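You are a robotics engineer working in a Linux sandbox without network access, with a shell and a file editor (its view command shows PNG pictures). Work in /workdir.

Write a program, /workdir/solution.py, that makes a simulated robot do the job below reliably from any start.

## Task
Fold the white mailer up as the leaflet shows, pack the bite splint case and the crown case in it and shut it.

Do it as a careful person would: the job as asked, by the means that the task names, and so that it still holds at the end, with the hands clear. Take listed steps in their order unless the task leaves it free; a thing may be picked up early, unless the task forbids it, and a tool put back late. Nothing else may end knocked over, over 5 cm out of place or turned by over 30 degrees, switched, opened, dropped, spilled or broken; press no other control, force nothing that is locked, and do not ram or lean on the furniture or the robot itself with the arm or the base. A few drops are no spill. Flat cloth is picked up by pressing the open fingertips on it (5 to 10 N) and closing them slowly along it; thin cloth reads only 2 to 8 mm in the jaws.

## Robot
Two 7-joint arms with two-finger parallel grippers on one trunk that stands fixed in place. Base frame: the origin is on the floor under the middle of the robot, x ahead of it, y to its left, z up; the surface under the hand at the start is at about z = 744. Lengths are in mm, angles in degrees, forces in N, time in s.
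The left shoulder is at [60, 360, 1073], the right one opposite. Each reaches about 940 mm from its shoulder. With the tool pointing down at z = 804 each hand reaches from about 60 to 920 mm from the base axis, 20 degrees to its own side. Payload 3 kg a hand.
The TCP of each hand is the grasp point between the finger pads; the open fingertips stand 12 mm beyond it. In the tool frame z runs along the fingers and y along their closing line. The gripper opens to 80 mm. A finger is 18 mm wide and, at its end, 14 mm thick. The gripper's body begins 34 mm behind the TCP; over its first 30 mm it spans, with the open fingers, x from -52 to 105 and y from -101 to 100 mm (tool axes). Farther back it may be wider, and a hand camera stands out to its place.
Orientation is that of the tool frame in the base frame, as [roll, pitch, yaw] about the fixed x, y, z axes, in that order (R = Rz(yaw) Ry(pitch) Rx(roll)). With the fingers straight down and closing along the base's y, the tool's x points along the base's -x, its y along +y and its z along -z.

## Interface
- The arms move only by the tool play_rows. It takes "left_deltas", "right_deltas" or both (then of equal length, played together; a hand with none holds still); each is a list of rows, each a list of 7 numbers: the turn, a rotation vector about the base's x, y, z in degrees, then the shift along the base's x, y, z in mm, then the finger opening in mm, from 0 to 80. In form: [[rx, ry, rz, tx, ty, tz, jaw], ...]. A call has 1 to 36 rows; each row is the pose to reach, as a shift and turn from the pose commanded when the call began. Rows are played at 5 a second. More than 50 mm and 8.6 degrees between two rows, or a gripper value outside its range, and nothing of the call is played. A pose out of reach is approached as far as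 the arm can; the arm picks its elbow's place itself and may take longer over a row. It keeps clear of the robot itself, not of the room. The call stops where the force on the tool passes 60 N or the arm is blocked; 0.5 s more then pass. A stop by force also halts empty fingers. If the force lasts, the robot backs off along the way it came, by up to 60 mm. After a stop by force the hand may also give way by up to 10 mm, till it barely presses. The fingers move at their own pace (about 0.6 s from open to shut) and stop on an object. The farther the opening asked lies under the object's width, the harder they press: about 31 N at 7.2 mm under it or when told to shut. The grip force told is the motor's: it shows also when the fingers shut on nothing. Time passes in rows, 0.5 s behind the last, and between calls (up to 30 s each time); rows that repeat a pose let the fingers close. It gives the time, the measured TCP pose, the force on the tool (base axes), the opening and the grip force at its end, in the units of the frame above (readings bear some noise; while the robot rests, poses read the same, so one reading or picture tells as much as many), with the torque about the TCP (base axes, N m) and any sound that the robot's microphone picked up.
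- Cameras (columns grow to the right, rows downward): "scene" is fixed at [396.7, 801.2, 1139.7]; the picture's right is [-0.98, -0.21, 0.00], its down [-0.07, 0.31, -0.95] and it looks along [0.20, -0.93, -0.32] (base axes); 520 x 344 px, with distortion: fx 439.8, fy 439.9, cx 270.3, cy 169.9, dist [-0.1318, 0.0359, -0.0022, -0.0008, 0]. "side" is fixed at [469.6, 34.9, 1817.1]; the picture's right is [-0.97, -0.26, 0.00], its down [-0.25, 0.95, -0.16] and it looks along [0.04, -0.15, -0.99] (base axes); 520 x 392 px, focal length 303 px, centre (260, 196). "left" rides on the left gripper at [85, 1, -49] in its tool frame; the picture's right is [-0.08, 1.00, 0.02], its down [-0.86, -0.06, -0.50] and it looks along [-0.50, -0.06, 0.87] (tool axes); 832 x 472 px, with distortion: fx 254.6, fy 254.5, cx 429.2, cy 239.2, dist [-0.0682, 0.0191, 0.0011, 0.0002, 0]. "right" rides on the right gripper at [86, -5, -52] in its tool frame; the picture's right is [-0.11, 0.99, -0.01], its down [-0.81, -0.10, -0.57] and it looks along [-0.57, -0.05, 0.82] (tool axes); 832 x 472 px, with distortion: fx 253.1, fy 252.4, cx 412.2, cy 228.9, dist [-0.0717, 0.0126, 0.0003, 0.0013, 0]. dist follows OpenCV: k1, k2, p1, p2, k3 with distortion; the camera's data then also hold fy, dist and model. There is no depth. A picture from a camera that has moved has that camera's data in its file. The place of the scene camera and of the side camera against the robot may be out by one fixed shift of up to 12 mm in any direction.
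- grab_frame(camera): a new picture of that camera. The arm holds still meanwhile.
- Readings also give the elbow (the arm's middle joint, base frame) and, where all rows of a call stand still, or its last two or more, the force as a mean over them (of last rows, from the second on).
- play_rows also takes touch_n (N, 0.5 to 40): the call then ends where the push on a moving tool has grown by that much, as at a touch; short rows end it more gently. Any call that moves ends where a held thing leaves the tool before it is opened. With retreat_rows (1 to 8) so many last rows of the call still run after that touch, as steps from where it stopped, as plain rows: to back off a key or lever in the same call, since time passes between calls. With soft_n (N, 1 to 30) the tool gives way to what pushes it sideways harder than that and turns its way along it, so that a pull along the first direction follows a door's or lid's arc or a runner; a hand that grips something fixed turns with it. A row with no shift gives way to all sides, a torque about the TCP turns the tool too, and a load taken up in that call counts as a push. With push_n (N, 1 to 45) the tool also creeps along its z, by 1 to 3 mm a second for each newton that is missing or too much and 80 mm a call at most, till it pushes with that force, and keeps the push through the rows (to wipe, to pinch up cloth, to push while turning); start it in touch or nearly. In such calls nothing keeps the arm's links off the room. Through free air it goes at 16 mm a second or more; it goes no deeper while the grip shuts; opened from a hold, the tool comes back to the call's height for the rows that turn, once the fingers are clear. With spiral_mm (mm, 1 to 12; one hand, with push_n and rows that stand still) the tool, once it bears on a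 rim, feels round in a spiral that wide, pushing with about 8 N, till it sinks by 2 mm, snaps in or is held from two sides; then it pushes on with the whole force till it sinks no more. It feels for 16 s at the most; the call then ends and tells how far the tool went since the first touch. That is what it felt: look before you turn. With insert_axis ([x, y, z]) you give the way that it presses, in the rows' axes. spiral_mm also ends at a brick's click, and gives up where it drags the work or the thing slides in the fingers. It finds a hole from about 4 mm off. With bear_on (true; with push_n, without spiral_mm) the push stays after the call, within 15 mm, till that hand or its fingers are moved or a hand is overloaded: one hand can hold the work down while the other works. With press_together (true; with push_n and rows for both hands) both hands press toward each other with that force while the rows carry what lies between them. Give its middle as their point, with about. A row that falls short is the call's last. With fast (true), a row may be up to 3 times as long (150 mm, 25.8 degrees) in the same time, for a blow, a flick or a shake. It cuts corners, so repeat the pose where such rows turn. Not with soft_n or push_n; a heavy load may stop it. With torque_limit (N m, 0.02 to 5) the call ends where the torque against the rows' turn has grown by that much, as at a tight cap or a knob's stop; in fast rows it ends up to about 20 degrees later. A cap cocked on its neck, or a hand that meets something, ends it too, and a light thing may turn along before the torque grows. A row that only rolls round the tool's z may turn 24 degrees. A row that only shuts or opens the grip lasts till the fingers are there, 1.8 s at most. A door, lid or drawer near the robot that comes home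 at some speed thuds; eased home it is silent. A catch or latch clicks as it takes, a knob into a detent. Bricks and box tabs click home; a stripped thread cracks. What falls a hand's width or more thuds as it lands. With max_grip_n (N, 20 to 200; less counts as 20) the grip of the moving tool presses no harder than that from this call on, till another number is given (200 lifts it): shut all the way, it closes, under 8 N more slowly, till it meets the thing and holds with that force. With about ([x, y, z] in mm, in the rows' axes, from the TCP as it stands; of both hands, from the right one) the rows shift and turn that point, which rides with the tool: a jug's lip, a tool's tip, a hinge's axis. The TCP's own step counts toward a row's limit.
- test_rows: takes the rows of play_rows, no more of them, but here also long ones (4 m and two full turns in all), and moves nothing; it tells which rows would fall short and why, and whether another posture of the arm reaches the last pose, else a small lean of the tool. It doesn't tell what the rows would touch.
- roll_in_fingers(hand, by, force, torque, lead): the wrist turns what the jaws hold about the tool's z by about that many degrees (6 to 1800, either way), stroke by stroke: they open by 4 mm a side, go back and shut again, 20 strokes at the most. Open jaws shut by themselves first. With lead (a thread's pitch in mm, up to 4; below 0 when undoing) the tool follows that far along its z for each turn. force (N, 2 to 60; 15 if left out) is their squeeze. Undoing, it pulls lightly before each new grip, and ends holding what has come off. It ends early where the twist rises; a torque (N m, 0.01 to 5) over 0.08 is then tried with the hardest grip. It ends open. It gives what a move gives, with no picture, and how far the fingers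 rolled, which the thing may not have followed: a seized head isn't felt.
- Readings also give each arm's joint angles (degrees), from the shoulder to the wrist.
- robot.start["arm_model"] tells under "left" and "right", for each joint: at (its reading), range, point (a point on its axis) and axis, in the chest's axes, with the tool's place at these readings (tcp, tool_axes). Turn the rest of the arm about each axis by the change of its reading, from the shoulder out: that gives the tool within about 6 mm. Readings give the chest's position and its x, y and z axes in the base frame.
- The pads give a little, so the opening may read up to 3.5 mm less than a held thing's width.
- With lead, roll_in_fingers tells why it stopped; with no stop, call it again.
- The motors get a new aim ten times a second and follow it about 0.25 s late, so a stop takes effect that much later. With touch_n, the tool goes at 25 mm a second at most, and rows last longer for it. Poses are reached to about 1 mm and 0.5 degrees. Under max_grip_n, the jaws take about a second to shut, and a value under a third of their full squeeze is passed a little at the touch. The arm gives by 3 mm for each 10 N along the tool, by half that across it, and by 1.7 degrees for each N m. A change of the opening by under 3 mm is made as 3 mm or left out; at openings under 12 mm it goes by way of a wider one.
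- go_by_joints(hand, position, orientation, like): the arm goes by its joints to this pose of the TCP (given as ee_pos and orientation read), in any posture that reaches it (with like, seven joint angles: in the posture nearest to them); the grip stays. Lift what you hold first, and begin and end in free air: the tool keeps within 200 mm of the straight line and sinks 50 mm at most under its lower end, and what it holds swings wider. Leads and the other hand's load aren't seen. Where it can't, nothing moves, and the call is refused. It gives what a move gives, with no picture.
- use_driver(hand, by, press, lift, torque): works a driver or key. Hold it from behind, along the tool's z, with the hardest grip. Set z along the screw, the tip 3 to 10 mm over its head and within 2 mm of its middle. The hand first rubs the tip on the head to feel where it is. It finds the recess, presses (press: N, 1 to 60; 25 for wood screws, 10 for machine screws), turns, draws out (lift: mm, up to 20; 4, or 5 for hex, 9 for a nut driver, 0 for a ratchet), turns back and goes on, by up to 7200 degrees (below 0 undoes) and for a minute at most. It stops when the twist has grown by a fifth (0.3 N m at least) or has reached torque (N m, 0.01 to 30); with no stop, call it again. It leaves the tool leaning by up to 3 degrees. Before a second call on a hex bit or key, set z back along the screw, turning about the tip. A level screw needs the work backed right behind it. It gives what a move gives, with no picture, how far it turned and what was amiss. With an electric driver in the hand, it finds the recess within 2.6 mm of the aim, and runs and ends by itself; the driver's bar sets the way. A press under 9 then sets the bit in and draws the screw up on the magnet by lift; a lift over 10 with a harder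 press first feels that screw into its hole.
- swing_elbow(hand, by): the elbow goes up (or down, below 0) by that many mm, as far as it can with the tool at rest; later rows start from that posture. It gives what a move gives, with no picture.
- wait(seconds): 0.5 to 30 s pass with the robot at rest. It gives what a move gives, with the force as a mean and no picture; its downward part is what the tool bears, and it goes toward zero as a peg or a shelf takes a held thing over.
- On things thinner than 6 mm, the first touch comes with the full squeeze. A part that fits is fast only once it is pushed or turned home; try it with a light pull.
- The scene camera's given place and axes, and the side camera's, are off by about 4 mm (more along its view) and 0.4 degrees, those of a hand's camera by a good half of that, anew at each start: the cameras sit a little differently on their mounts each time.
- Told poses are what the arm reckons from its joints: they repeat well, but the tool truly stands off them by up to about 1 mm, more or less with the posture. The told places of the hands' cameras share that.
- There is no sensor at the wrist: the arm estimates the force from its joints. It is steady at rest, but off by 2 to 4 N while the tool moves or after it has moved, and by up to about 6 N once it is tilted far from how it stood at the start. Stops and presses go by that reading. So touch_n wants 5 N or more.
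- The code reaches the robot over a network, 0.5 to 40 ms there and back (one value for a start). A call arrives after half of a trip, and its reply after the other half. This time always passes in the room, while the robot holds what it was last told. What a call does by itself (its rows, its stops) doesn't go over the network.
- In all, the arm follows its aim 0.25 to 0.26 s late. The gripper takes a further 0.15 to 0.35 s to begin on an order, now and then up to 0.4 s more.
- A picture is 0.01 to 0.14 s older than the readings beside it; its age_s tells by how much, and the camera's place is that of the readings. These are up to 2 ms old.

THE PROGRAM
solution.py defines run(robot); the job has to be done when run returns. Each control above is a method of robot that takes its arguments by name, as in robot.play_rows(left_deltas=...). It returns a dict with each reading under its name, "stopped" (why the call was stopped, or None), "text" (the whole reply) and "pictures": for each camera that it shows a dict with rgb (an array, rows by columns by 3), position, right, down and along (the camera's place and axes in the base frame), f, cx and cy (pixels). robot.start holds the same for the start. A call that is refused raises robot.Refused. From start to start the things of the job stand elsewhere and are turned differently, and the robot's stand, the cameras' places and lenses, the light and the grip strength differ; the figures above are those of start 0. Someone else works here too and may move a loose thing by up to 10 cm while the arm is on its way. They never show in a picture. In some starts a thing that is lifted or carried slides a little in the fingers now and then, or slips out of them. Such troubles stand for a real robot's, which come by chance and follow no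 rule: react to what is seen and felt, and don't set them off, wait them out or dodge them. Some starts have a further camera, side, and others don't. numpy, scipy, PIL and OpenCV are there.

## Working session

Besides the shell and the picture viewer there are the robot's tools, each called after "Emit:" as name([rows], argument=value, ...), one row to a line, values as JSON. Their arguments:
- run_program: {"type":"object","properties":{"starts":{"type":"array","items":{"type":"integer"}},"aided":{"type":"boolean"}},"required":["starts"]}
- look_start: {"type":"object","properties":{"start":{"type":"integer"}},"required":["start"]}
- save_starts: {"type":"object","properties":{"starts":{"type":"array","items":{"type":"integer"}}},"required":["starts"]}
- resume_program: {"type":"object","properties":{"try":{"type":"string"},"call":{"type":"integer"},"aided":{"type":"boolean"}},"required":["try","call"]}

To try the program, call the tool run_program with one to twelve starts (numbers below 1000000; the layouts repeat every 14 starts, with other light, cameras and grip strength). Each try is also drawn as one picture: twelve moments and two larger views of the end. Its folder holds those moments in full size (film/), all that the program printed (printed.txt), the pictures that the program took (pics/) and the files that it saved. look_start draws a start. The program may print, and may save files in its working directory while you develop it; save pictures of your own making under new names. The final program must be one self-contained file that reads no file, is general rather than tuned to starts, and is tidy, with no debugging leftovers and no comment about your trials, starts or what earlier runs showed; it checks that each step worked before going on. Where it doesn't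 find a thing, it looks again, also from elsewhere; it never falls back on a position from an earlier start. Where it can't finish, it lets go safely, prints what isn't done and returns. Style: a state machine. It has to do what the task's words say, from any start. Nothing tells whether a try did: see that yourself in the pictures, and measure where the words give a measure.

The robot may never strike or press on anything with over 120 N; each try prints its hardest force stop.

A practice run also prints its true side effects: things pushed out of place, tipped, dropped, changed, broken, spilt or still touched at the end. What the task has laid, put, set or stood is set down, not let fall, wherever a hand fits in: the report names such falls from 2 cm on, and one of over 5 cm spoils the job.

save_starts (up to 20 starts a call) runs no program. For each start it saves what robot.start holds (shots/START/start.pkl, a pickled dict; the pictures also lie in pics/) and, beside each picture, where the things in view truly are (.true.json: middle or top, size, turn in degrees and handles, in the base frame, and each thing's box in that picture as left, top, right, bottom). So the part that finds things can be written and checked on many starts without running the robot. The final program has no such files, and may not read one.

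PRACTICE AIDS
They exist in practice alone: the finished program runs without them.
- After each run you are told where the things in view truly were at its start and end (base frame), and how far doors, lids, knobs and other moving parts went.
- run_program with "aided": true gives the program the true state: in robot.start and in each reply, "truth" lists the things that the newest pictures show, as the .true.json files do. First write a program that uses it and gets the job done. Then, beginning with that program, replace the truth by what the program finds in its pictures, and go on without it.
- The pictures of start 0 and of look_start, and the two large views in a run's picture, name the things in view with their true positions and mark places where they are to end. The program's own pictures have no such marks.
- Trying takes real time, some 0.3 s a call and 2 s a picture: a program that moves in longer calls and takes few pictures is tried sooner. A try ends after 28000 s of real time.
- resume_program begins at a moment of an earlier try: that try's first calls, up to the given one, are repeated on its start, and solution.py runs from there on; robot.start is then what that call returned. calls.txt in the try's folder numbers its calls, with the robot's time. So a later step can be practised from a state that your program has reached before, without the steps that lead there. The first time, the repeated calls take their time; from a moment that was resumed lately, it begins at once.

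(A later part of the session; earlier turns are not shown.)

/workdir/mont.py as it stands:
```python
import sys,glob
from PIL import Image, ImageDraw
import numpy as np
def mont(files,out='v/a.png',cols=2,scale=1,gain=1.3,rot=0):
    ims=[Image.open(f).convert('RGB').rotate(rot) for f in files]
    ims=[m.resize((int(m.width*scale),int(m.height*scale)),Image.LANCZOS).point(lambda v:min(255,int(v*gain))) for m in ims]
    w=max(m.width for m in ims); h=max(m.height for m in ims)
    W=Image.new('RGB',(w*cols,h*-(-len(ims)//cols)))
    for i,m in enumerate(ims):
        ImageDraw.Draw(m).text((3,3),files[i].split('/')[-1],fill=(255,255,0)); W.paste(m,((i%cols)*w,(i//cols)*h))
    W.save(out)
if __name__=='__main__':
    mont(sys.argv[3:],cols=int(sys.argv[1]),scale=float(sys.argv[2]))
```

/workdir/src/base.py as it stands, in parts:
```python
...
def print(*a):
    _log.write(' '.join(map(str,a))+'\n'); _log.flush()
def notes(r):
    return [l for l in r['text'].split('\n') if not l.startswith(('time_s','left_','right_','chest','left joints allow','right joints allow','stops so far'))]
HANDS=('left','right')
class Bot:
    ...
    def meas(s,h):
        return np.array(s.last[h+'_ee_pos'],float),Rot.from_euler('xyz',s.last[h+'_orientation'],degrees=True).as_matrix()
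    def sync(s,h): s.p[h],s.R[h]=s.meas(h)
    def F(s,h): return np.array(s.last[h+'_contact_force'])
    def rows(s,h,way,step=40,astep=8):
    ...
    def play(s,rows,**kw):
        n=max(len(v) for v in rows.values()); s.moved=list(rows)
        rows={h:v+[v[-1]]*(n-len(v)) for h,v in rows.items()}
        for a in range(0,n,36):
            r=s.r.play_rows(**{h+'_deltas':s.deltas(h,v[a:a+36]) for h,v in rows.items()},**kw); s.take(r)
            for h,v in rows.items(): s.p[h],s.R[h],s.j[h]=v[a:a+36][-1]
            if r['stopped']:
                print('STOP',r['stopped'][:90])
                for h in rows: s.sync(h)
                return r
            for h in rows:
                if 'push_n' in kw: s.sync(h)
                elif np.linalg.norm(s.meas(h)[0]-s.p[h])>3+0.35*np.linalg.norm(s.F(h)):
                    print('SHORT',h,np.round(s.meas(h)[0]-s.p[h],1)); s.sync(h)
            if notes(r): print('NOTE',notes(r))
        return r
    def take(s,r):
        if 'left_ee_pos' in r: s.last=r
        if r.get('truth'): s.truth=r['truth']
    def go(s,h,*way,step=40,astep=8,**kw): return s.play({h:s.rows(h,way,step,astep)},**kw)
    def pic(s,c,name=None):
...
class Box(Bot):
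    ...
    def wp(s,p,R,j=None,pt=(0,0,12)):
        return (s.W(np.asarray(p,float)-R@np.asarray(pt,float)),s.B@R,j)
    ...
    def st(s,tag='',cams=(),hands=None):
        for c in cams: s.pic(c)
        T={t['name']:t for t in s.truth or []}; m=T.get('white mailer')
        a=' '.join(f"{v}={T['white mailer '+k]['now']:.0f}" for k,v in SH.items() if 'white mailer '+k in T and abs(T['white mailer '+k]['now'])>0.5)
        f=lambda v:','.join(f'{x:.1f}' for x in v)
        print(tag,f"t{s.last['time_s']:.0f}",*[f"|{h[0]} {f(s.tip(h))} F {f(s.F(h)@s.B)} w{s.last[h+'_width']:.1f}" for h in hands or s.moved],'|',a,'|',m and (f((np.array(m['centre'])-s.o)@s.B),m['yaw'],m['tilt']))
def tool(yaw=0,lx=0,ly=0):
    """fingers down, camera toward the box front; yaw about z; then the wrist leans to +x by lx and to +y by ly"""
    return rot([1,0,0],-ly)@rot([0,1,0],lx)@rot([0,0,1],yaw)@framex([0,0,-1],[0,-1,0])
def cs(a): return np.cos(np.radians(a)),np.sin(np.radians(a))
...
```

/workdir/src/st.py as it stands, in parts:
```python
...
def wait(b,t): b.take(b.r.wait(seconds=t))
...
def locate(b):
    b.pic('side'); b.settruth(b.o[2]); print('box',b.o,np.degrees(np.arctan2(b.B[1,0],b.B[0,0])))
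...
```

```bash
cd /workdir && cat $(./L)/log.txt | cut -c1-240; ls $(./L)/pics; python3 mont.py 2 0.9 $(ls $(./L)/pics/*.png | tail -2)
```

```text
box [553.    4.  748.8] -91.0
start t322 |l -77.5,0.4,49.0 F 1.6,-3.5,20.3 w0.0 |r 79.4,-3.7,26.1 F -13.5,-0.0,4.5 w21.8 | F=90 B=88 Lw=-3 LFe=98 RFe=90 LBe=99 RBe=89 Ro=89 Rt=97 Ri=64 | ('0.0,0.0,1.2', -91.0, 0)
shut t324 |r 81.4,-3.9,26.7 F -8.2,-1.6,7.2 w17.0 | F=90 B=88 Lw=-3 LFe=98 RFe=90 LBe=99 RBe=89 Ro=89 Rt=82 Ri=85 | ('0.0,0.0,1.2', -91.0, 0)
time_s: 323.7
left_ee_pos: [554.6, 84.0, 809.4]
left_orientation: [-171.7, 9.4, 135.4]
left_contact_force: [-3.3, -1.1, 20.4]
left_mean force: [-3.41, -1.12, 20.45]
left_still pressing with: 20
left_torque: [-0.15, -0.02, 0.05]
left_width: 0.0
left_finger_force: 40.9
left_joint angles: [-9.1, 33.4, 33.9, 127.0, -18.5, 20.3, -8.7]
left_elbow: [295.0, 351.1, 1298.9]
right_ee_pos: [547.7, -77.8, 787.5]
right_orientation: [177.8, -0.1, 179.8]
right_contact_force: [-1.5, 8.2, 7.2]
right_mean force: [-1.17, 9.72, 6.94]
right_torque: [0.91, 0.14, -0.13]
right_width: 17.0
right_finger_force: 42.5
right_joint angles: [-10.2, 39.1, 37.4, 121.2, -41.2, 32.0, 57.0]
right_elbow: [315.0, -354.9, 1277.1]
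right joints allow a turn about the tool's z of: [130.0, -280.0]
chest position: [-0.5, -0.0, 1073.1]
chest axes: [[1.0, 0.0, 0.0006], [0.0, 1.0, 0.0], [-0.0006, 0.0, 1.0]]
wait t326 |r 81.5,-3.8,26.8 F -7.8,-1.5,7.9 w16.4 | F=90 B=88 Lw=-3 LFe=98 RFe=90 LBe=99 RBe=90 Ro=89 Rt=81 Ri=87 | ('0.0,0.0,1.2', -91.0, 0)
push t328 |r 85.8,-3.5,27.2 F -6.0,-2.2,8.9 w9.2 | F=90 B=88 Lw=-3 LFe=97 RFe=90 LBe=100 RBe=90 Ro=90 Rt=78 Ri=103 | ('1.0,1.0,1.2', -91.0, 0)
push t329 |r 85.9,-3.4,27.2 F -10.3,-1.5,4.4 w9.2 | F=90 B=88 Lw=-4 LFe=98 RFe=90 LBe=100 RBe=90 Ro=90 Rt=78 Ri=102 | ('1.0,1.0,1.2', -91.0, 0)
push t330 |r 86.3,-3.2,27.2 F -14.5,0.1,7.2 w9.2 | F=90 B=88 Lw=-4 LFe=97 RFe=90 LBe=100 RBe=90 Ro=90 Rt=78 Ri=102 | ('1.0,1.0,1.2', -91.0, 0)
157_side.json
157_side.png
160_right.json
160_right.png
165_scene.json
165_scene.png
166_right.json
166_right.png
```

View /workdir/v/a.png

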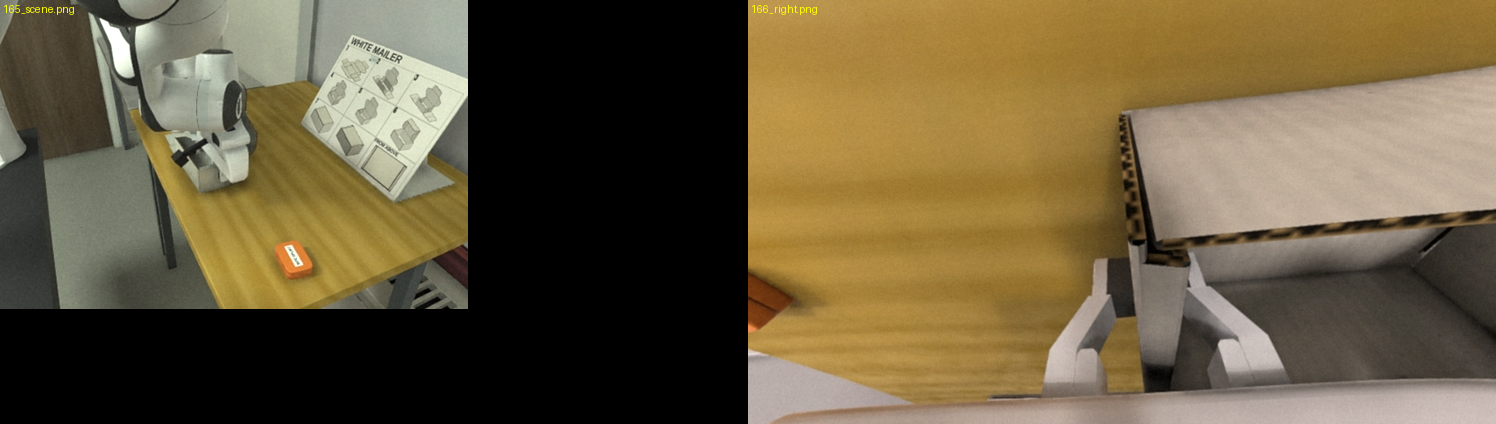

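```bash
cd /workdir && tail -9 $(./L)/calls.txt; cat > src/m.py <<'E'
def run(robot):
    b=Box(robot); b.o=np.array([0,0,748.8]); locate(b); h='right'; b.j[h]=0
    b.st('start')
    for k in range(10):
        r=b.go(h,(b.p[h]+[0,0,-2],),(None,)); b.st('down')
        if b.F(h)[2]>35: break
    b.go(h,(None,None,14),(None,),(None,)); b.st('open')
    b.go(h,(None,None,22),(None,),(None,)); b.st('open')
    b.go(h,(b.p[h]+[0,0,90],),step=10); wait(b,3); b.st('up',['right'])
E
./mk
```

```text
119 322.2 s grab_frame
120 323.7 s play_rows
121 326.2 s wait
122 326.2 s grab_frame
123 328.2 s play_rows
124 329.4 s play_rows
125 330.5 s play_rows
126 330.6 s grab_frame
127 330.6 s grab_frame
```

Emit:
resume_program(try="027_start5", call=123, aided=true)

```text
start 5: the program ran to its end; ended at 344 s after 12 calls; force stops 0; side effects: mailer left front ear is still touched; mailer left back ear is still touched; mailer left dust is still touched; picture: runs/028_start5/film.png
truly, at the start (base frame, mm): white mailer middle [614.0, 45.0, 750.0], turned -156.0 degrees; bite splint case middle [566.0, -358.0, 759.0], turned 80.0 degrees; white mailer inside top [616.0, 41.0, 752.0], turned -156.0 degrees; crown case middle [642.0, 339.0, 758.0], turned -21.0 degrees; white mailer right lid wing middle [594.0, -156.0, 750.0], turned to 0.0 degrees (shut 90.0, open 0.0); white mailer right back ear middle [549.0, -79.0, 750.0], turned to 0.0 degrees (shut 90.0, open 0.0); white mailer right inner wall middle [441.0, -33.0, 750.0], turned to -0.0 degrees (shut 90.0, open 0.0); white mailer right wall top middle [473.0, -18.0, 750.0], turned to -0.0 degrees (shut 90.0, open 0.0); white mailer left front ear middle [679.0, 169.0, 750.0], turned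 to -0.0 degrees (shut 90.0, open 0.0); white mailer right outer wall middle [504.0, -4.0, 750.0], turned to -0.0 degrees (shut 90.0, open 0.0); white mailer front wall middle [578.0, 125.0, 750.0], turned to 0.0 degrees (shut 90.0, open 0.0); white mailer lid middle [685.0, -114.0, 750.0], turned to -0.0 degrees (shut 90.0, open 0.0); white mailer back wall middle [650.0, -35.0, 750.0], turned to -0.0 degrees (shut 90.0, open 0.0); white mailer tuck flap middle [719.0, -189.0, 750.0], turned to -0.0 degrees (shut 90.0, open 0.0); white mailer left outer wall middle [723.0, 94.0, 750.0], turned to -0.0 degrees (shut 90.0, open 0.0); white mailer left wall top middle [755.0, 109.0, 750.0], turned to 0.0 degrees (shut 90.0, open 0.0)
truly, at the end (base frame, mm): white mailer middle [554.0, 3.0, 750.0], turned -91.0 degrees; bite splint case middle [566.0, -358.0, 759.0], turned 80.0 degrees; white mailer inside top [558.0, 3.0, 752.0], turned -91.0 degrees; crown case middle [642.0, 339.0, 758.0], turned -21.0 degrees; white mailer left front ear middle [524.0, 85.0, 780.0], turned to 98.1 degrees (shut 90.0, open 0.0); white mailer left back ear middle [588.0, 83.0, 781.0], turned to 101.0 degrees (shut 90.0, open 0.0); white mailer right wall top middle [552.0, -82.0, 814.0], turned to 79.7 degrees (shut 90.0, open 0.0); white mailer right lid wing middle [614.0, -98.0, 868.0], turned to -0.2 degrees (shut 90.0, open 0.0); white mailer left outer wall middle [556.0, 123.0, 750.0], turned to 0.1 degrees (shut 90.0, open 0.0); white mailer right inner wall middle [552.0, -78.0, 783.0], turned to 99.6 degrees (shut 90.0, open 0.0); white mailer right outer wall middle [552.0, -85.0, 782.0], turned to 89.6 degrees (shut 90.0, open 0.0); white mailer right front ear middle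 [521.0, -82.0, 780.0], turned to 89.5 degrees (shut 90.0, open 0.0); white mailer left lid wing middle [619.0, 102.0, 868.0], turned to -4.0 degrees (shut 90.0, open 0.0); white mailer left wall top middle [556.0, 158.0, 750.0], turned to 0.0 degrees (shut 90.0, open 0.0); white mailer front wall middle [497.0, 4.0, 781.0], turned to 90.4 degrees (shut 90.0, open 0.0); white mailer back wall middle [611.0, 2.0, 782.0], turned to 88.3 degrees (shut 90.0, open 0.0)
truly, parts that move: white mailer right lid wing turns from 90 (shut) to 0 (open) degrees: 0 at the start, -0.2 to 0 on the way, -0.2 at the end; white mailer right back ear turns from 90 (shut) to 0 (open) degrees: 0 at the start, 0 to 0 on the way, 0 at the end; white mailer right inner wall turns from 90 (shut) to 0 (open) degrees: -0 at the start, -0 to 102.7 on the way, 99.6 at the end; white mailer right wall top turns from 90 (shut) to 0 (open) degrees: -0 at the start, -0 to 97.4 on the way, 79.7 at the end; white mailer left front ear turns from 90 (shut) to 0 (open) degrees: -0 at the start, -0 to 98.4 on the way, 98.1 at the end; white mailer right outer wall turns from 90 (shut) to 0 (open) degrees: -0 at the start, -0 to 90 on the way, 89.6 at the end; white mailer front wall turns from 90 (shut) to 0 (open) degrees: 0 at the start, 0 to 90.4 on the way, 90.4 at the end; white mailer lid turns from 90 (shut) to 0 (open) degrees: -0 at the start, -2.2 to -0 on the way, -2.2 at the end
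```

```bash
cd /workdir && cat $(./L)/log.txt | cut -c1-240
```

```text
box [554.    3.  748.8] -91.0
start t328 |l -78.4,-0.1,48.8 F 0.4,-0.9,19.2 w0.0 |r 84.5,-4.5,27.1 F -6.0,-2.2,8.9 w9.2 | F=90 B=88 lid=-2 Lw=-3 LFe=97 RFe=90 LBe=100 Ro=90 Rt=78 Ri=103 | ('0.0,0.0,1.2', -91.0, 0)
down t329 |r 84.6,-4.5,27.1 F -6.5,-3.0,9.8 w9.2 | F=90 B=88 lid=-2 Lw=-4 LFe=98 RFe=90 LBe=100 Ro=90 Rt=78 Ri=102 | ('0.0,0.0,1.2', -91.0, 0)
down t330 |r 84.6,-4.5,27.0 F -4.3,-5.1,18.7 w9.2 | F=90 B=88 lid=-2 Lw=-4 LFe=98 RFe=90 LBe=100 Ro=90 Rt=78 Ri=102 | ('0.0,0.0,1.2', -91.0, 0)
down t331 |r 84.6,-4.4,27.0 F -3.4,-5.9,23.3 w9.2 | F=90 B=88 lid=-2 Lw=-4 LFe=98 RFe=90 LBe=100 Ro=90 Rt=78 Ri=102 | ('0.0,0.0,1.2', -91.0, 0)
down t332 |r 84.5,-4.4,26.9 F -2.9,-7.7,24.8 w9.2 | F=90 B=88 lid=-2 Lw=-4 LFe=98 RFe=90 LBe=100 Ro=90 Rt=78 Ri=102 | ('0.0,0.0,1.2', -91.0, 0)
down t333 |r 84.4,-4.2,26.9 F -1.4,-9.5,30.4 w9.2 | F=90 B=88 lid=-2 Lw=-4 LFe=98 RFe=90 LBe=100 Ro=90 Rt=79 Ri=102 | ('0.0,0.0,1.2', -91.0, 0)
down t334 |r 84.4,-4.2,26.8 F 0.2,-11.1,37.9 w9.2 | F=90 B=88 lid=-2 Lw=-4 LFe=98 RFe=90 LBe=100 Ro=90 Rt=79 Ri=101 | ('0.0,0.0,1.2', -91.0, 0)
SHORT right [ 0.  -0.1 12. ]
open t336 |r 84.6,-4.4,27.1 F -1.9,-1.0,-1.0 w14.4 | F=90 B=88 lid=-2 Lw=-4 LFe=98 RFe=90 LBe=101 Ro=90 Rt=80 Ri=100 | ('0.0,0.0,1.2', -91.0, 0)
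open t338 |r 84.7,-4.5,26.3 F -1.8,-0.2,0.0 w22.4 | F=90 B=88 lid=-2 Lw=-4 LFe=98 RFe=90 LBe=101 Ro=90 Rt=80 Ri=100 | ('0.0,0.0,1.2', -91.0, 0)
SHORT right [  0.1  -2.3 -15.9]
up t344 |r 86.6,-4.4,101.1 F -0.3,-0.4,-1.3 w22.4 | F=90 B=88 Lw=-4 LFe=98 RFe=90 LBe=101 Ro=90 Rt=80 Ri=100 | ('0.0,0.0,1.2', -91.0, 0)
```

```bash
cd /workdir && python3 - <<'E'
s=open('src/base.py').read()
s=s.replace("""    return [l for l in r['text'].split('\\n') if not l.startswith(('time_s','left_','right_','chest','left joints allow','right joints allow','stops so far'))]""",
"""    K=tuple(h+k for h in HANDS for k in ('_ee_pos','_orientation','_contact_force','_mean force','_still pressing','_torque','_width','_finger_force','_joint angles','_elbow',' joints allow'))
    return [l for l in r['text'].split('\\n') if not l.startswith(K+('time_s','chest','stops so far'))]""")
s=s.replace("""    def sync(s,h): s.p[h],s.R[h]=s.meas(h)""","""    def sync(s,h,load=False):
        s.p[h],s.R[h]=s.meas(h)
        if load: s.p[h]-=s.R[h]@((s.F(h)@s.R[h])*[.17,.17,.33])""")
s=s.replace("""            for h,v in rows.items(): s.p[h],s.R[h],s.j[h]=v[a:a+36][-1]
""","""            far={h:np.linalg.norm(s.p[h]-v[a:a+36][-1][0]) for h,v in rows.items()}
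            for h,v in rows.items(): s.p[h],s.R[h],s.j[h]=v[a:a+36][-1]
""")
s=s.replace("""                if 'push_n' in kw: s.sync(h)
                elif np.linalg.norm""","""                if 'push_n' in kw: s.sync(h,True)
                elif far[h]>1 and np.linalg.norm""")
s=s.replace("""            if notes(r): print('NOTE',notes(r))
""","")
s=s.replace("""        if 'left_ee_pos' in r: s.last=r
""","""        if 'left_ee_pos' in r: s.last=r
        if notes(r) and not r.get('pictures') and not r['stopped']: print('NOTE',notes(r))
""")
open('src/base.py','w').write(s)
E
cat > src/m.py <<'E'
def run(robot):
    b=Box(robot); b.o=np.array([0,0,748.8]); locate(b); h='right'; b.sync(h,True)
    b.st('start')
    r=b.go(h,(b.p[h]+[0,-3,0],None,0),(None,),(None,),max_grip_n=200); b.st('shut'); print(list(r))
    for k in range(3):
        r=b.go(h,(b.p[h]+[0,-1,0],),(None,),(None,)); b.st('push')
    b.go(h,b.wp([85,-4,27],tool(0),15),(None,),(None,)); b.st('open')
    b.go(h,b.wp([85,-4,10],tool(0),15),step=1,touch_n=15); b.st('palm')
    b.go(h,b.wp([85,-4,90],tool(0),15),step=10); b.go(h,b.wp([85,-4,80],tool(0),0),(None,),(None,),(None,)); b.st('up')
    b.go(h,b.wp([70,-4,72],tool(0),0),b.wp([70,-4,50],tool(0),0),step=1,touch_n=15); b.st('tip')
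    wait(b,5); b.st()
    b.go(h,(b.p[h]+[0,0,60],),step=10); wait(b,3); b.st('up',['right'])
E
./mk
```

```text
(no output)
```

Emit:
resume_program(try="026_start5", call=118, aided=true)

```text
start 5: the program ran to its end; ended at 354 s after 14 calls; force stops 1, the hardest at 75 N; side effects: mailer left front ear is still touched; mailer left back ear is still touched; picture: runs/029_start5/film.png
truly, at the start (base frame, mm): white mailer middle [614.0, 45.0, 750.0], turned -156.0 degrees; bite splint case middle [566.0, -358.0, 759.0], turned 80.0 degrees; white mailer inside top [616.0, 41.0, 752.0], turned -156.0 degrees; crown case middle [642.0, 339.0, 758.0], turned -21.0 degrees; white mailer right lid wing middle [594.0, -156.0, 750.0], turned to 0.0 degrees (shut 90.0, open 0.0); white mailer right back ear middle [549.0, -79.0, 750.0], turned to 0.0 degrees (shut 90.0, open 0.0); white mailer right inner wall middle [441.0, -33.0, 750.0], turned to -0.0 degrees (shut 90.0, open 0.0); white mailer right wall top middle [473.0, -18.0, 750.0], turned to -0.0 degrees (shut 90.0, open 0.0); white mailer left front ear middle [679.0, 169.0, 750.0], turned to -0.0 degrees (shut 90.0, open 0.0); white mailer right outer wall middle [504.0, -4.0, 750.0], turned to -0.0 degrees (shut 90.0, open 0.0); white mailer front wall middle [578.0, 125.0, 750.0], turned to 0.0 degrees (shut 90.0, open 0.0); white mailer lid middle [685.0, -114.0, 750.0], turned to -0.0 degrees (shut 90.0, open 0.0); white mailer back wall middle [650.0, -35.0, 750.0], turned to -0.0 degrees (shut 90.0, open 0.0); white mailer tuck flap middle [719.0, -189.0, 750.0], turned to -0.0 degrees (shut 90.0, open 0.0); white mailer left outer wall middle [723.0, 94.0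, 750.0], turned to -0.0 degrees (shut 90.0, open 0.0); white mailer left wall top middle [755.0, 109.0, 750.0], turned to 0.0 degrees (shut 90.0, open 0.0)
truly, at the end (base frame, mm): white mailer middle [554.0, 2.0, 750.0], turned -91.0 degrees; bite splint case middle [566.0, -358.0, 759.0], turned 80.0 degrees; white mailer inside top [558.0, 2.0, 752.0], turned -91.0 degrees; crown case middle [642.0, 339.0, 758.0], turned -21.0 degrees; white mailer left front ear middle [523.0, 86.0, 781.0], turned to 92.9 degrees (shut 90.0, open 0.0); white mailer left back ear middle [589.0, 82.0, 782.0], turned to 99.1 degrees (shut 90.0, open 0.0); white mailer right wall top middle [552.0, -84.0, 813.0], turned to 92.9 degrees (shut 90.0, open 0.0); white mailer left outer wall middle [556.0, 122.0, 750.0], turned to 0.1 degrees (shut 90.0, open 0.0); white mailer right lid wing middle [615.0, -100.0, 868.0], turned to -0.2 degrees (shut 90.0, open 0.0); white mailer left lid wing middle [619.0, 101.0, 868.0], turned to -1.5 degrees (shut 90.0, open 0.0); white mailer left wall top middle [557.0, 157.0, 750.0], turned to 0.0 degrees (shut 90.0, open 0.0); white mailer lid middle [617.0, 1.0, 868.0], turned to -0.6 degrees (shut 90.0, open 0.0); white mailer right inner wall middle [552.0, -80.0, 782.0], turned to 86.5 degrees (shut 90.0, open 0.0); white mailer right outer wall middle [552.0, -87.0, 782.0], turned to 89.5 degrees (shut 90.0, open 0.0); white mailer front wall middle [496.0, 3.0, 781.0], turned to 87.8 degrees (shut 90.0, open 0.0); white mailer back wall middle [612.0, 1.0, 782.0], turned to 87.1 degrees (shut 90.0, open 0.0)
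truly, parts that move: white mailer right lid wing turns from 90 (shut) to 0 (open) degrees: 0 at the start, -0.2 to 0 on the way, -0.2 at the end; white mailer right back ear turns from 90 (shut) to 0 (open) degrees: 0 at the start, 0 to 0 on the way, 0 at the end; white mailer right inner wall turns from 90 (shut) to 0 (open) degrees: -0 at the start, -0 to 104.3 on the way, 86.5 at the end; white mailer right wall top turns from 90 (shut) to 0 (open) degrees: -0 at the start, -0 to 97.4 on the way, 92.9 at the end; white mailer left front ear turns from 90 (shut) to 0 (open) degrees: -0 at the start, -0 to 98.4 on the way, 92.9 at the end; white mailer right outer wall turns from 90 (shut) to 0 (open) degrees: -0 at the start, -0 to 89.9 on the way, 89.5 at the end; white mailer front wall turns from 90 (shut) to 0 (open) degrees: 0 at the start, 0 to 90.4 on the way, 87.8 at the end; white mailer lid turns from 90 (shut) to 0 (open) degrees: -0 at the start, -2 to -0 on the way, -0.6 at the end
```

```bash
cd /workdir && cat $(./L)/log.txt | cut -c1-600
```

```text
box [553.    4.  748.8] -91.0
start t322 |l -77.5,0.4,49.0 F 1.6,-3.5,20.3 w0.0 |r 79.4,-3.7,26.1 F -13.5,-0.0,4.5 w21.8 | F=90 B=88 lid=-2 Lw=-3 LFe=98 RFe=90 LBe=99 Ro=89 Rt=97 Ri=64 | ('0.0,0.0,1.2', -91.0, 0)
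shut t324 |r 83.8,-3.8,27.3 F -9.1,-1.4,9.3 w14.0 | F=90 B=88 lid=-2 Lw=-3 LFe=98 RFe=90 LBe=98 Ro=89 Rt=74 Ri=98 | ('1.0,0.0,1.2', -91.0, 0)
['stopped', 'text', 'time_s', 'left_ee_pos', 'left_orientation', 'left_contact_force', 'left_mean force', 'left_still pressing with', 'left_torque', 'left_width', 'left_finger_force', 'left_joint angles', 'left_elbow', 'right_ee_pos', 'right_orientation', 'right_contact_force', 'right_mean force', 'right_torque', 'right_width', 'right_finger_force', 'right_joint angles', 'right_elbow', "right joints allow a turn about the tool's z of", 'chest position', 'chest axes', 'truth', 'pictures']
STOP stopped in row 3 (left hand): the force on the tool passed its limit at 75 N (the readings
push t326 |r 86.8,-3.0,27.3 F 0.0,-0.6,1.5 w9.2 | F=86 B=84 lid=-1 Lw=-1 LFe=98 RFe=90 LBe=100 Ro=90 Rt=76 Ri=104 | ('2.0,1.0,1.2', -91.0, 0)
push t327 |r 86.8,-2.8,27.3 F -0.5,0.6,-0.5 w9.2 | F=87 B=84 Lw=-1 LFe=96 RFe=90 LBe=99 Ro=90 Rt=76 Ri=104 | ('2.0,1.0,1.2', -91.0, 0)
push t328 |r 87.1,-3.2,27.3 F -4.0,0.9,-1.8 w9.2 | F=87 B=84 Lw=-1 LFe=96 RFe=90 LBe=99 Ro=90 Rt=76 Ri=104 | ('2.0,1.0,1.2', -91.0, 0)
open t329 |r 84.4,-4.2,26.7 F -0.1,-1.3,-0.9 w15.2 | F=87 B=84 Lw=-1 LFe=96 RFe=90 LBe=99 Ro=90 Rt=77 Ri=102 | ('3.0,1.1,1.2', -91.0, 0)
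STOP stopped in row 14 (right hand): the force on the tool changed by as much as was asked; the
palm t333 |r 83.7,-4.2,20.0 F 1.0,-0.5,1.1 w15.2 | F=87 B=86 Lw=-1 LFe=96 RFe=90 LBe=100 Ro=90 Rt=80 Ri=99 | ('2.0,1.0,1.2', -91.0, 0)
up t336 |r 85.3,-4.7,79.1 F -1.7,-0.4,0.1 w0.0 | F=88 B=87 lid=-1 Lw=-1 LFe=94 RFe=90 LBe=100 Ro=90 Rt=80 Ri=99 | ('2.0,1.0,1.2', -91.0, 0)
STOP stopped in row 34 (right hand): the force on the tool changed by as much as was asked; the
tip t344 |r 69.6,-4.2,62.7 F -0.7,-1.3,3.4 w0.0 | F=88 B=87 lid=-1 Lw=-2 LFe=93 RFe=90 LBe=99 Ro=90 Rt=93 Ri=86 | ('2.0,1.0,1.2', -91.0, 0)
 t349 |r 69.7,-4.2,62.6 F -0.8,-1.0,3.3 w0.0 | F=88 B=87 lid=-1 Lw=-2 LFe=93 RFe=90 LBe=99 Ro=90 Rt=93 Ri=86 | ('2.0,1.0,1.2', -91.0, 0)
up t354 |r 70.2,-4.7,121.7 F -0.5,0.9,-1.6 w0.0 | F=88 B=87 lid=-1 Lw=-2 LFe=93 LBe=99 Ro=90 Rt=93 Ri=86 | ('2.0,1.0,1.2', -91.0, 0)
```

```bash
cd /workdir && sed -i "s/ and not r\['stopped'\]: print('NOTE',notes(r))/: print('NOTE',[n[:200] for n in notes(r)])/; s/print('STOP',r\['stopped'\]\[:90\])/pass/" src/base.py && sed -n 104,114p runs/026_start5/calls.txt; cat > src/m.py <<'E'
def run(robot):
    b=Box(robot); b.o=np.array([0,0,748.8]); locate(b); h='right'; s=1; y=-4
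    def C(x,z,lean,j=0,e=14): return b.wp([s*x,y,z],tool(0,s*lean),j,(0,s*(e+j/2),12))
    def I(x,z,lean,xo): return C(x,z,lean,(xo-x)/cs(lean)[0],0)
    def J(w,l,lean,xo=90.5): c,n=cs(w); return I(82+l*c+1.5*n,67+l*n-1.5*c,lean,xo)
    b.st('start')
    for W in ([I(52,80,25,110),I(36,82,25,100)],[J(172,50,25,92)],[J(185,49,24)],[J(200,47,22)],[J(215,45,18)],[J(230,43,12)],[J(240,42,8)],[J(250,41,4)],[J(258,40.5,0)],[J(265,40,0)],[J(270,40,0)],[J(275,40,0,88)]):
        r=b.go(h,*W,step=3,astep=2,max_grip_n=200); b.st('roll',hands=HANDS)
        if np.linalg.norm(b.F(h))>35: return
E
./mk
```

```text
104 294.5 s wait
105 297.8 s play_rows
106 303.4 s play_rows
107 304.7 s play_rows
108 307.2 s play_rows
109 309.8 s play_rows
110 311.3 s play_rows
111 312.7 s play_rows
112 314.3 s play_rows
113 315.9 s play_rows
114 317.6 s play_rows
```

Emit:
resume_program(try="026_start5", call=109, aided=true)

```text
start 5: the program ran to its end; ended at 329 s after 13 calls; force stops 0; side effects: mailer left front ear is still touched; mailer left back ear is still touched; mailer right side is still touched; mailer right inner is still touched; mailer left dust is still touched; picture: runs/030_start5/film.png
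truly, at the start (base frame, mm): white mailer middle [614.0, 45.0, 750.0], turned -156.0 degrees; bite splint case middle [566.0, -358.0, 759.0], turned 80.0 degrees; white mailer inside top [616.0, 41.0, 752.0], turned -156.0 degrees; crown case middle [642.0, 339.0, 758.0], turned -21.0 degrees; white mailer right lid wing middle [594.0, -156.0, 750.0], turned to 0.0 degrees (shut 90.0, open 0.0); white mailer right back ear middle [549.0, -79.0, 750.0], turned to 0.0 degrees (shut 90.0, open 0.0); white mailer right inner wall middle [441.0, -33.0, 750.0], turned to -0.0 degrees (shut 90.0, open 0.0); white mailer right wall top middle [473.0, -18.0, 750.0], turned to -0.0 degrees (shut 90.0, open 0.0); white mailer left front ear middle [679.0, 169.0, 750.0], turned to -0.0 degrees (shut 90.0, open 0.0); white mailer right outer wall middle [504.0, -4.0, 750.0], turned to -0.0 degrees (shut 90.0, open 0.0); white mailer front wall middle [578.0, 125.0, 750.0], turned to 0.0 degrees (shut 90.0, open 0.0); white mailer lid middle [685.0, -114.0, 750.0], turned to -0.0 degrees (shut 90.0, open 0.0); white mailer back wall middle [650.0, -35.0, 750.0], turned to -0.0 degrees (shut 90.0, open 0.0); white mailer tuck flap middle [719.0, -189.0, 750.0], turned to -0.0 degrees (shut 90.0, open 0.0); white mailer left outer wall middle [723.0, 94.0, 750.0], turned to -0.0 degrees (shut 90.0, open 0.0); white mailer left wall top middle [755.0, 109.0, 750.0], turned to 0.0 degrees (shut 90.0, open 0.0)
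truly, at the end (base frame, mm): white mailer middle [553.0, 5.0, 750.0], turned -91.0 degrees; bite splint case middle [566.0, -358.0, 759.0], turned 80.0 degrees; white mailer inside top [557.0, 5.0, 752.0], turned -91.0 degrees; crown case middle [642.0, 339.0, 758.0], turned -21.0 degrees; white mailer right inner wall middle [551.0, -77.0, 785.0], turned to 116.5 degrees (shut 90.0, open 0.0); white mailer right outer wall middle [551.0, -83.0, 782.0], turned to 90.3 degrees (shut 90.0, open 0.0); white mailer right wall top middle [551.0, -80.0, 815.0], turned to 63.2 degrees (shut 90.0, open 0.0); white mailer right front ear middle [520.0, -79.0, 780.0], turned to 89.8 degrees (shut 90.0, open 0.0); white mailer right back ear middle [584.0, -81.0, 781.0], turned to 89.8 degrees (shut 90.0, open 0.0); white mailer left front ear middle [524.0, 86.0, 780.0], turned to 100.8 degrees (shut 90.0, open 0.0); white mailer left back ear middle [588.0, 84.0, 781.0], turned to 101.8 degrees (shut 90.0, open 0.0); white mailer left outer wall middle [556.0, 125.0, 750.0], turned to 0.1 degrees (shut 90.0, open 0.0); white mailer left lid wing middle [620.0, 104.0, 868.0], turned to -4.3 degrees (shut 90.0, open 0.0); white mailer left wall top middle [557.0, 160.0, 750.0], turned to 0.0 degrees (shut 90.0, open 0.0); white mailer front wall middle [497.0, 7.0, 781.0], turned to 90.7 degrees (shut 90.0, open 0.0); white mailer back wall middle [611.0, 4.0, 782.0], turned to 88.3 degrees (shut 90.0, open 0.0)
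truly, parts that move: white mailer right lid wing turns from 90 (shut) to 0 (open) degrees: 0 at the start, -0.2 to 0 on the way, -0.2 at the end; white mailer right back ear turns from 90 (shut) to 0 (open) degrees: 0 at the start, 0 to 90.1 on the way, 89.8 at the end; white mailer right inner wall turns from 90 (shut) to 0 (open) degrees: -0 at the start, -0 to 116.5 on the way, 116.5 at the end; white mailer right wall top turns from 90 (shut) to 0 (open) degrees: -0 at the start, -0 to 64.7 on the way, 63.2 at the end; white mailer left front ear turns from 90 (shut) to 0 (open) degrees: -0 at the start, -0 to 101.3 on the way, 100.8 at the end; white mailer right outer wall turns from 90 (shut) to 0 (open) degrees: -0 at the start, -0 to 90.4 on the way, 90.3 at the end; white mailer front wall turns from 90 (shut) to 0 (open) degrees: 0 at the start, 0 to 90.7 on the way, 90.7 at the end; white mailer lid turns from 90 (shut) to 0 (open) degrees: -0 at the start, -1.6 to -0 on the way, -1.6 at the end
```

```bash
cd /workdir && cat $(./L)/log.txt | cut -c1-260
```

```text
box [553.    4.  748.8] -91.0
start t310 |l -77.7,0.1,49.3 F 1.2,-3.0,19.9 w0.0 |r 99.7,-3.1,70.1 F 1.1,1.6,2.5 w59.8 | F=90 Lw=-3 LFe=99 RFe=90 LBe=99 RBe=90 Ro=80 Rt=31 Ri=43 | ('0.0,0.0,1.2', -91.0, 0)
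roll t313 |l -77.7,0.2,49.3 F 1.0,-3.0,19.6 w0.0 |r 68.3,-4.3,67.0 F 3.1,-0.0,0.0 w69.4 | F=90 Lw=-3 LFe=99 RFe=90 LBe=99 RBe=90 Ro=90 Rt=35 Ri=42 | ('0.0,0.0,1.2', -91.0, 0)
roll t314 |l -77.7,0.2,49.3 F 0.9,-3.2,19.6 w0.0 |r 62.5,-4.2,61.5 F 2.7,0.4,1.0 w65.2 | F=90 Lw=-3 LFe=99 RFe=90 LBe=99 RBe=90 Ro=90 Rt=40 Ri=45 | ('0.0,0.0,1.2', -91.0, 0)
roll t316 |l -77.7,0.2,49.3 F 0.8,-3.2,19.6 w0.0 |r 61.6,-4.2,50.7 F 0.8,2.0,2.9 w62.4 | F=90 Lw=-3 LFe=99 RFe=90 LBe=99 RBe=90 Ro=89 Rt=45 Ri=53 | ('0.0,0.0,1.2', -91.0, 0)
roll t318 |l -77.6,0.2,49.2 F 1.3,-3.0,19.3 w0.0 |r 63.8,-4.3,40.8 F 0.1,-1.5,1.9 w56.8 | F=90 B=88 Lw=-4 LFe=99 RFe=90 LBe=99 RBe=90 Ro=88 Rt=53 Ri=60 | ('0.0,0.0,1.2', -91.0, 0)
roll t319 |l -77.7,0.3,49.2 F 0.9,-3.0,19.7 w0.0 |r 67.6,-4.2,35.1 F -0.9,1.4,2.4 w48.8 | F=90 B=88 Lw=-3 LFe=99 RFe=90 LBe=99 RBe=90 Ro=90 Rt=58 Ri=67 | ('0.0,0.0,1.2', -91.0, 0)
roll t321 |l -77.5,0.4,49.1 F -1.0,-2.9,20.2 w0.0 |r 71.2,-3.8,31.1 F -1.5,1.0,1.3 w37.8 | F=91 B=88 Lw=-4 LFe=101 RFe=90 LBe=101 RBe=90 Ro=88 Rt=63 Ri=78 | ('-2.0,-0.0,1.2', -91.0, 0)
roll t322 |l -77.3,0.5,49.0 F -0.1,-2.4,19.5 w0.0 |r 73.9,-4.3,29.4 F -1.0,-1.5,1.4 w31.0 | F=91 B=88 Lw=-4 LFe=101 RFe=89 LBe=102 RBe=90 Ro=88 Rt=65 Ri=85 | ('-2.0,-0.0,1.2', -91.0, 0)
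roll t323 |l -77.2,0.4,48.9 F -0.6,-3.0,20.2 w0.0 |r 77.8,-4.2,27.7 F -4.3,0.8,-1.7 w24.2 | F=91 B=88 Lw=-5 LFe=101 RFe=89 LBe=102 RBe=90 Ro=89 Rt=63 Ri=98 | ('-2.0,-0.0,1.2', -91.0, 0)
roll t325 |l -77.2,0.4,48.9 F -0.6,-2.8,19.7 w0.0 |r 80.4,-4.1,27.3 F -3.0,1.1,-1.3 w17.6 | F=91 B=88 Lw=-5 LFe=101 RFe=90 LBe=102 RBe=90 Ro=89 Rt=63 Ri=107 | ('-2.0,-0.0,1.2', -91.0, 0)
roll t326 |l -77.2,0.4,48.9 F -0.2,-2.6,19.7 w0.0 |r 82.6,-4.0,26.7 F -3.9,1.2,0.4 w13.6 | F=91 B=88 Lw=-5 LFe=101 RFe=90 LBe=102 RBe=90 Ro=90 Rt=63 Ri=112 | ('-2.0,-0.0,1.2', -91.0, 0)
roll t328 |l -77.2,0.4,48.9 F -0.2,-2.6,19.6 w0.0 |r 83.3,-4.1,26.7 F -5.8,0.4,-0.7 w9.8 | F=91 B=88 Lw=-5 LFe=101 RFe=90 LBe=102 RBe=90 Ro=90 Rt=63 Ri=116 | ('-2.0,-0.0,1.2', -91.0, 0)
roll t329 |l -77.1,0.5,48.9 F 0.2,-2.0,18.9 w0.0 |r 83.5,-4.3,26.7 F -8.1,0.9,-0.1 w9.0 | F=91 B=88 Lw=-4 LFe=101 RFe=90 LBe=102 RBe=90 Ro=90 Rt=63 Ri=116 | ('-1.0,-0.0,1.2', -91.0, 0)
```

```bash
cd /workdir && tail -4 runs/030_start5/calls.txt; cat > src/m.py <<'E'
def run(robot):
    b=Box(robot); b.o=np.array([0,0,748.8]); locate(b); h='right'; s=1; y=-4
    def C(x,z,lean,j=0,e=14): return b.wp([s*x,y,z],tool(0,s*lean),j,(0,s*(e+j/2),12))
    b.st('start')
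    b.go(h,C(82,26,0,13,0),(None,),step=1); b.st('flat',hands=HANDS)
    b.go(h,C(82,21,0,13,0),(None,),step=1); b.st('down',hands=HANDS)
    for n in (15,25,35):
        b.go(h,*[(None,)]*8,push_n=n); b.st(n,hands=HANDS)
    b.go(h,C(81,26,0,13,0)); b.go(h,C(76,30,0,20,0),C(76,90,0,20,0),step=8); b.st('up',['right'],HANDS)
    b.go('left',(b.p['left']+[0,0,20],),step=3); b.go('left',(b.p['left']+[-20,30,60],)); wait(b,5); b.st('free',['left'],HANDS)
E
./mk
```

```text
119 325.2 s play_rows
120 326.4 s play_rows
121 327.6 s play_rows
122 328.8 s play_rows
```

Emit:
resume_program(try="030_start5", call=120, aided=true)

```text
start 5: the program ran to its end; ended at 348 s after 13 calls; force stops 0; side effects: none; picture: runs/031_start5/film.png
truly, at the start (base frame, mm): white mailer middle [614.0, 45.0, 750.0], turned -156.0 degrees; bite splint case middle [566.0, -358.0, 759.0], turned 80.0 degrees; white mailer inside top [616.0, 41.0, 752.0], turned -156.0 degrees; crown case middle [642.0, 339.0, 758.0], turned -21.0 degrees; white mailer right lid wing middle [594.0, -156.0, 750.0], turned to 0.0 degrees (shut 90.0, open 0.0); white mailer right back ear middle [549.0, -79.0, 750.0], turned to 0.0 degrees (shut 90.0, open 0.0); white mailer right inner wall middle [441.0, -33.0, 750.0], turned to -0.0 degrees (shut 90.0, open 0.0); white mailer right wall top middle [473.0, -18.0, 750.0], turned to -0.0 degrees (shut 90.0, open 0.0); white mailer left front ear middle [679.0, 169.0, 750.0], turned to -0.0 degrees (shut 90.0, open 0.0); white mailer right outer wall middle [504.0, -4.0, 750.0], turned to -0.0 degrees (shut 90.0, open 0.0); white mailer front wall middle [578.0, 125.0, 750.0], turned to 0.0 degrees (shut 90.0, open 0.0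); white mailer lid middle [685.0, -114.0, 750.0], turned to -0.0 degrees (shut 90.0, open 0.0); white mailer back wall middle [650.0, -35.0, 750.0], turned to -0.0 degrees (shut 90.0, open 0.0); white mailer tuck flap middle [719.0, -189.0, 750.0], turned to -0.0 degrees (shut 90.0, open 0.0); white mailer left outer wall middle [723.0, 94.0, 750.0], turned to -0.0 degrees (shut 90.0, open 0.0); white mailer left wall top middle [755.0, 109.0, 750.0], turned to 0.0 degrees (shut 90.0, open 0.0)
truly, at the end (base frame, mm): white mailer middle [549.0, 4.0, 750.0], turned -93.0 degrees; bite splint case middle [566.0, -358.0, 759.0], turned 80.0 degrees; white mailer inside top [553.0, 4.0, 752.0], turned -93.0 degrees; crown case middle [642.0, 339.0, 758.0], turned -21.0 degrees; white mailer right wall top middle [545.0, -81.0, 813.0], turned to 89.0 degrees (shut 90.0, open 0.0); white mailer right inner wall middle [546.0, -77.0, 782.0], turned to 90.3 degrees (shut 90.0, open 0.0); white mailer right outer wall middle [545.0, -84.0, 782.0], turned to 89.6 degrees (shut 90.0, open 0.0); white mailer right lid wing middle [606.0, -99.0, 868.0], turned to -0.2 degrees (shut 90.0, open 0.0); white mailer right back ear middle [578.0, -82.0, 781.0], turned to 89.5 degrees (shut 90.0, open 0.0); white mailer right front ear middle [514.0, -79.0, 780.0], turned to 89.5 degrees (shut 90.0, open 0.0); white mailer left lid wing middle [616.0, 102.0, 868.0], turned to -1.5 degrees (shut 90.0, open 0.0); white mailer left front ear middle [522.0, 89.0, 780.0], turned to 94.0 degrees (shut 90.0, open 0.0); white mailer lid middle [611.0, 2.0, 868.0], turned to -1.5 degrees (shut 90.0, open 0.0); white mailer left back ear middle [586.0, 86.0, 781.0], turned to 93.8 degrees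 (shut 90.0, open 0.0); white mailer back wall middle [607.0, 2.0, 782.0], turned to 88.4 degrees (shut 90.0, open 0.0); white mailer front wall middle [493.0, 7.0, 781.0], turned to 90.3 degrees (shut 90.0, open 0.0)
truly, parts that move: white mailer right lid wing turns from 90 (shut) to 0 (open) degrees: 0 at the start, -0.2 to 0 on the way, -0.2 at the end; white mailer right back ear turns from 90 (shut) to 0 (open) degrees: 0 at the start, 0 to 90.1 on the way, 89.5 at the end; white mailer right inner wall turns from 90 (shut) to 0 (open) degrees: -0 at the start, -0 to 116.3 on the way, 90.3 at the end; white mailer right wall top turns from 90 (shut) to 0 (open) degrees: -0 at the start, -0 to 90.4 on the way, 89 at the end; white mailer left front ear turns from 90 (shut) to 0 (open) degrees: -0 at the start, -0 to 102.1 on the way, 94 at the end; white mailer right outer wall turns from 90 (shut) to 0 (open) degrees: -0 at the start, -0 to 90.4 on the way, 89.6 at the end; white mailer front wall turns from 90 (shut) to 0 (open) degrees: 0 at the start, 0 to 91.2 on the way, 90.3 at the end; white mailer lid turns from 90 (shut) to 0 (open) degrees: -0 at the start, -1.5 to -0 on the way, -1.5 at the end
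```

```bash
cd /workdir && cat $(./L)/log.txt | cut -c1-260;  python3 mont.py 2 0.9 $(ls $(./L)/pics/*.png | tail -2)
```

```text
box [553.    6.  748.8] -91.0
start t326 |l -75.2,0.8,48.7 F -0.2,-2.6,19.7 w0.0 |r 84.8,-3.8,26.7 F -3.9,1.2,0.4 w13.6 | F=91 B=88 Lw=-5 LFe=101 RFe=90 LBe=102 RBe=90 Ro=90 Rt=63 Ri=112 | ('0.0,0.0,1.2', -91.0, 0)
flat t328 |l -75.2,0.8,48.7 F -0.2,-2.4,19.6 w0.0 |r 87.3,-4.1,26.2 F -8.0,0.8,1.2 w14.0 | F=91 B=88 Lw=-5 LFe=101 RFe=90 LBe=102 RBe=90 Ro=90 Rt=63 Ri=116 | ('0.0,0.0,1.2', -91.0, 0)
down t330 |l -75.1,0.9,48.7 F 0.0,-2.2,19.5 w0.0 |r 87.3,-3.8,23.6 F -5.6,-0.7,4.6 w14.0 | F=91 B=88 Lw=-5 LFe=101 RFe=90 LBe=102 RBe=90 Ro=90 Rt=64 Ri=116 | ('0.0,0.0,1.2', -91.0, 0)
NOTE ['heard: click, click']
15 t332 |l -75.0,0.8,48.5 F -1.0,-3.0,20.5 w0.0 |r 86.9,-3.6,19.7 F -4.0,-4.7,15.2 w13.6 | F=91 B=88 Lw=-5 LFe=102 RFe=90 LBe=102 RBe=90 Ro=90 Rt=81 Ri=100 | ('0.0,0.0,1.2', -91.0, 0)
25 t334 |l -74.7,0.5,48.5 F -0.2,-2.1,19.5 w0.0 |r 86.7,-3.4,18.8 F -1.0,-7.6,25.1 w13.6 | F=91 B=89 Lw=-6 LFe=102 RFe=90 LBe=103 RBe=90 Ro=90 Rt=90 Ri=90 | ('0.0,0.0,1.2', -91.0, 0)
35 t336 |l -74.7,0.4,48.2 F 1.8,-0.7,19.4 w0.0 |r 85.7,-3.1,18.6 F -1.5,-8.4,33.6 w13.6 | F=91 B=89 Lw=-6 LFe=102 RFe=90 LBe=103 RBe=90 Ro=90 Rt=90 Ri=90 | ('0.0,0.0,1.2', -91.0, 0)
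SHORT right [-3.2 -2.8 -4. ]
up t339 |l -74.4,0.7,47.7 F 0.7,-3.3,20.6 w0.0 |r 88.9,-7.3,86.0 F -0.3,-1.0,-1.6 w20.2 | F=91 Lw=-4 LFe=101 RFe=90 LBe=103 RBe=90 Lo=1 Ro=90 Rt=89 Ri=90 | ('2.0,-1.0,1.2', -92.0, 0)
SHORT left [ -2.2   1.9 -10.7]
free t348 |l -105.8,-21.9,118.1 F 0.5,-0.3,-1.5 w0.0 |r 89.0,-6.8,85.7 F -1.3,-0.7,-1.1 w20.2 | F=90 B=88 lid=-2 Lw=-2 LFe=94 RFe=90 LBe=94 RBe=90 Ro=90 Rt=89 Ri=90 | ('2.1,-4.0,1.2', -93.0, 0)
```

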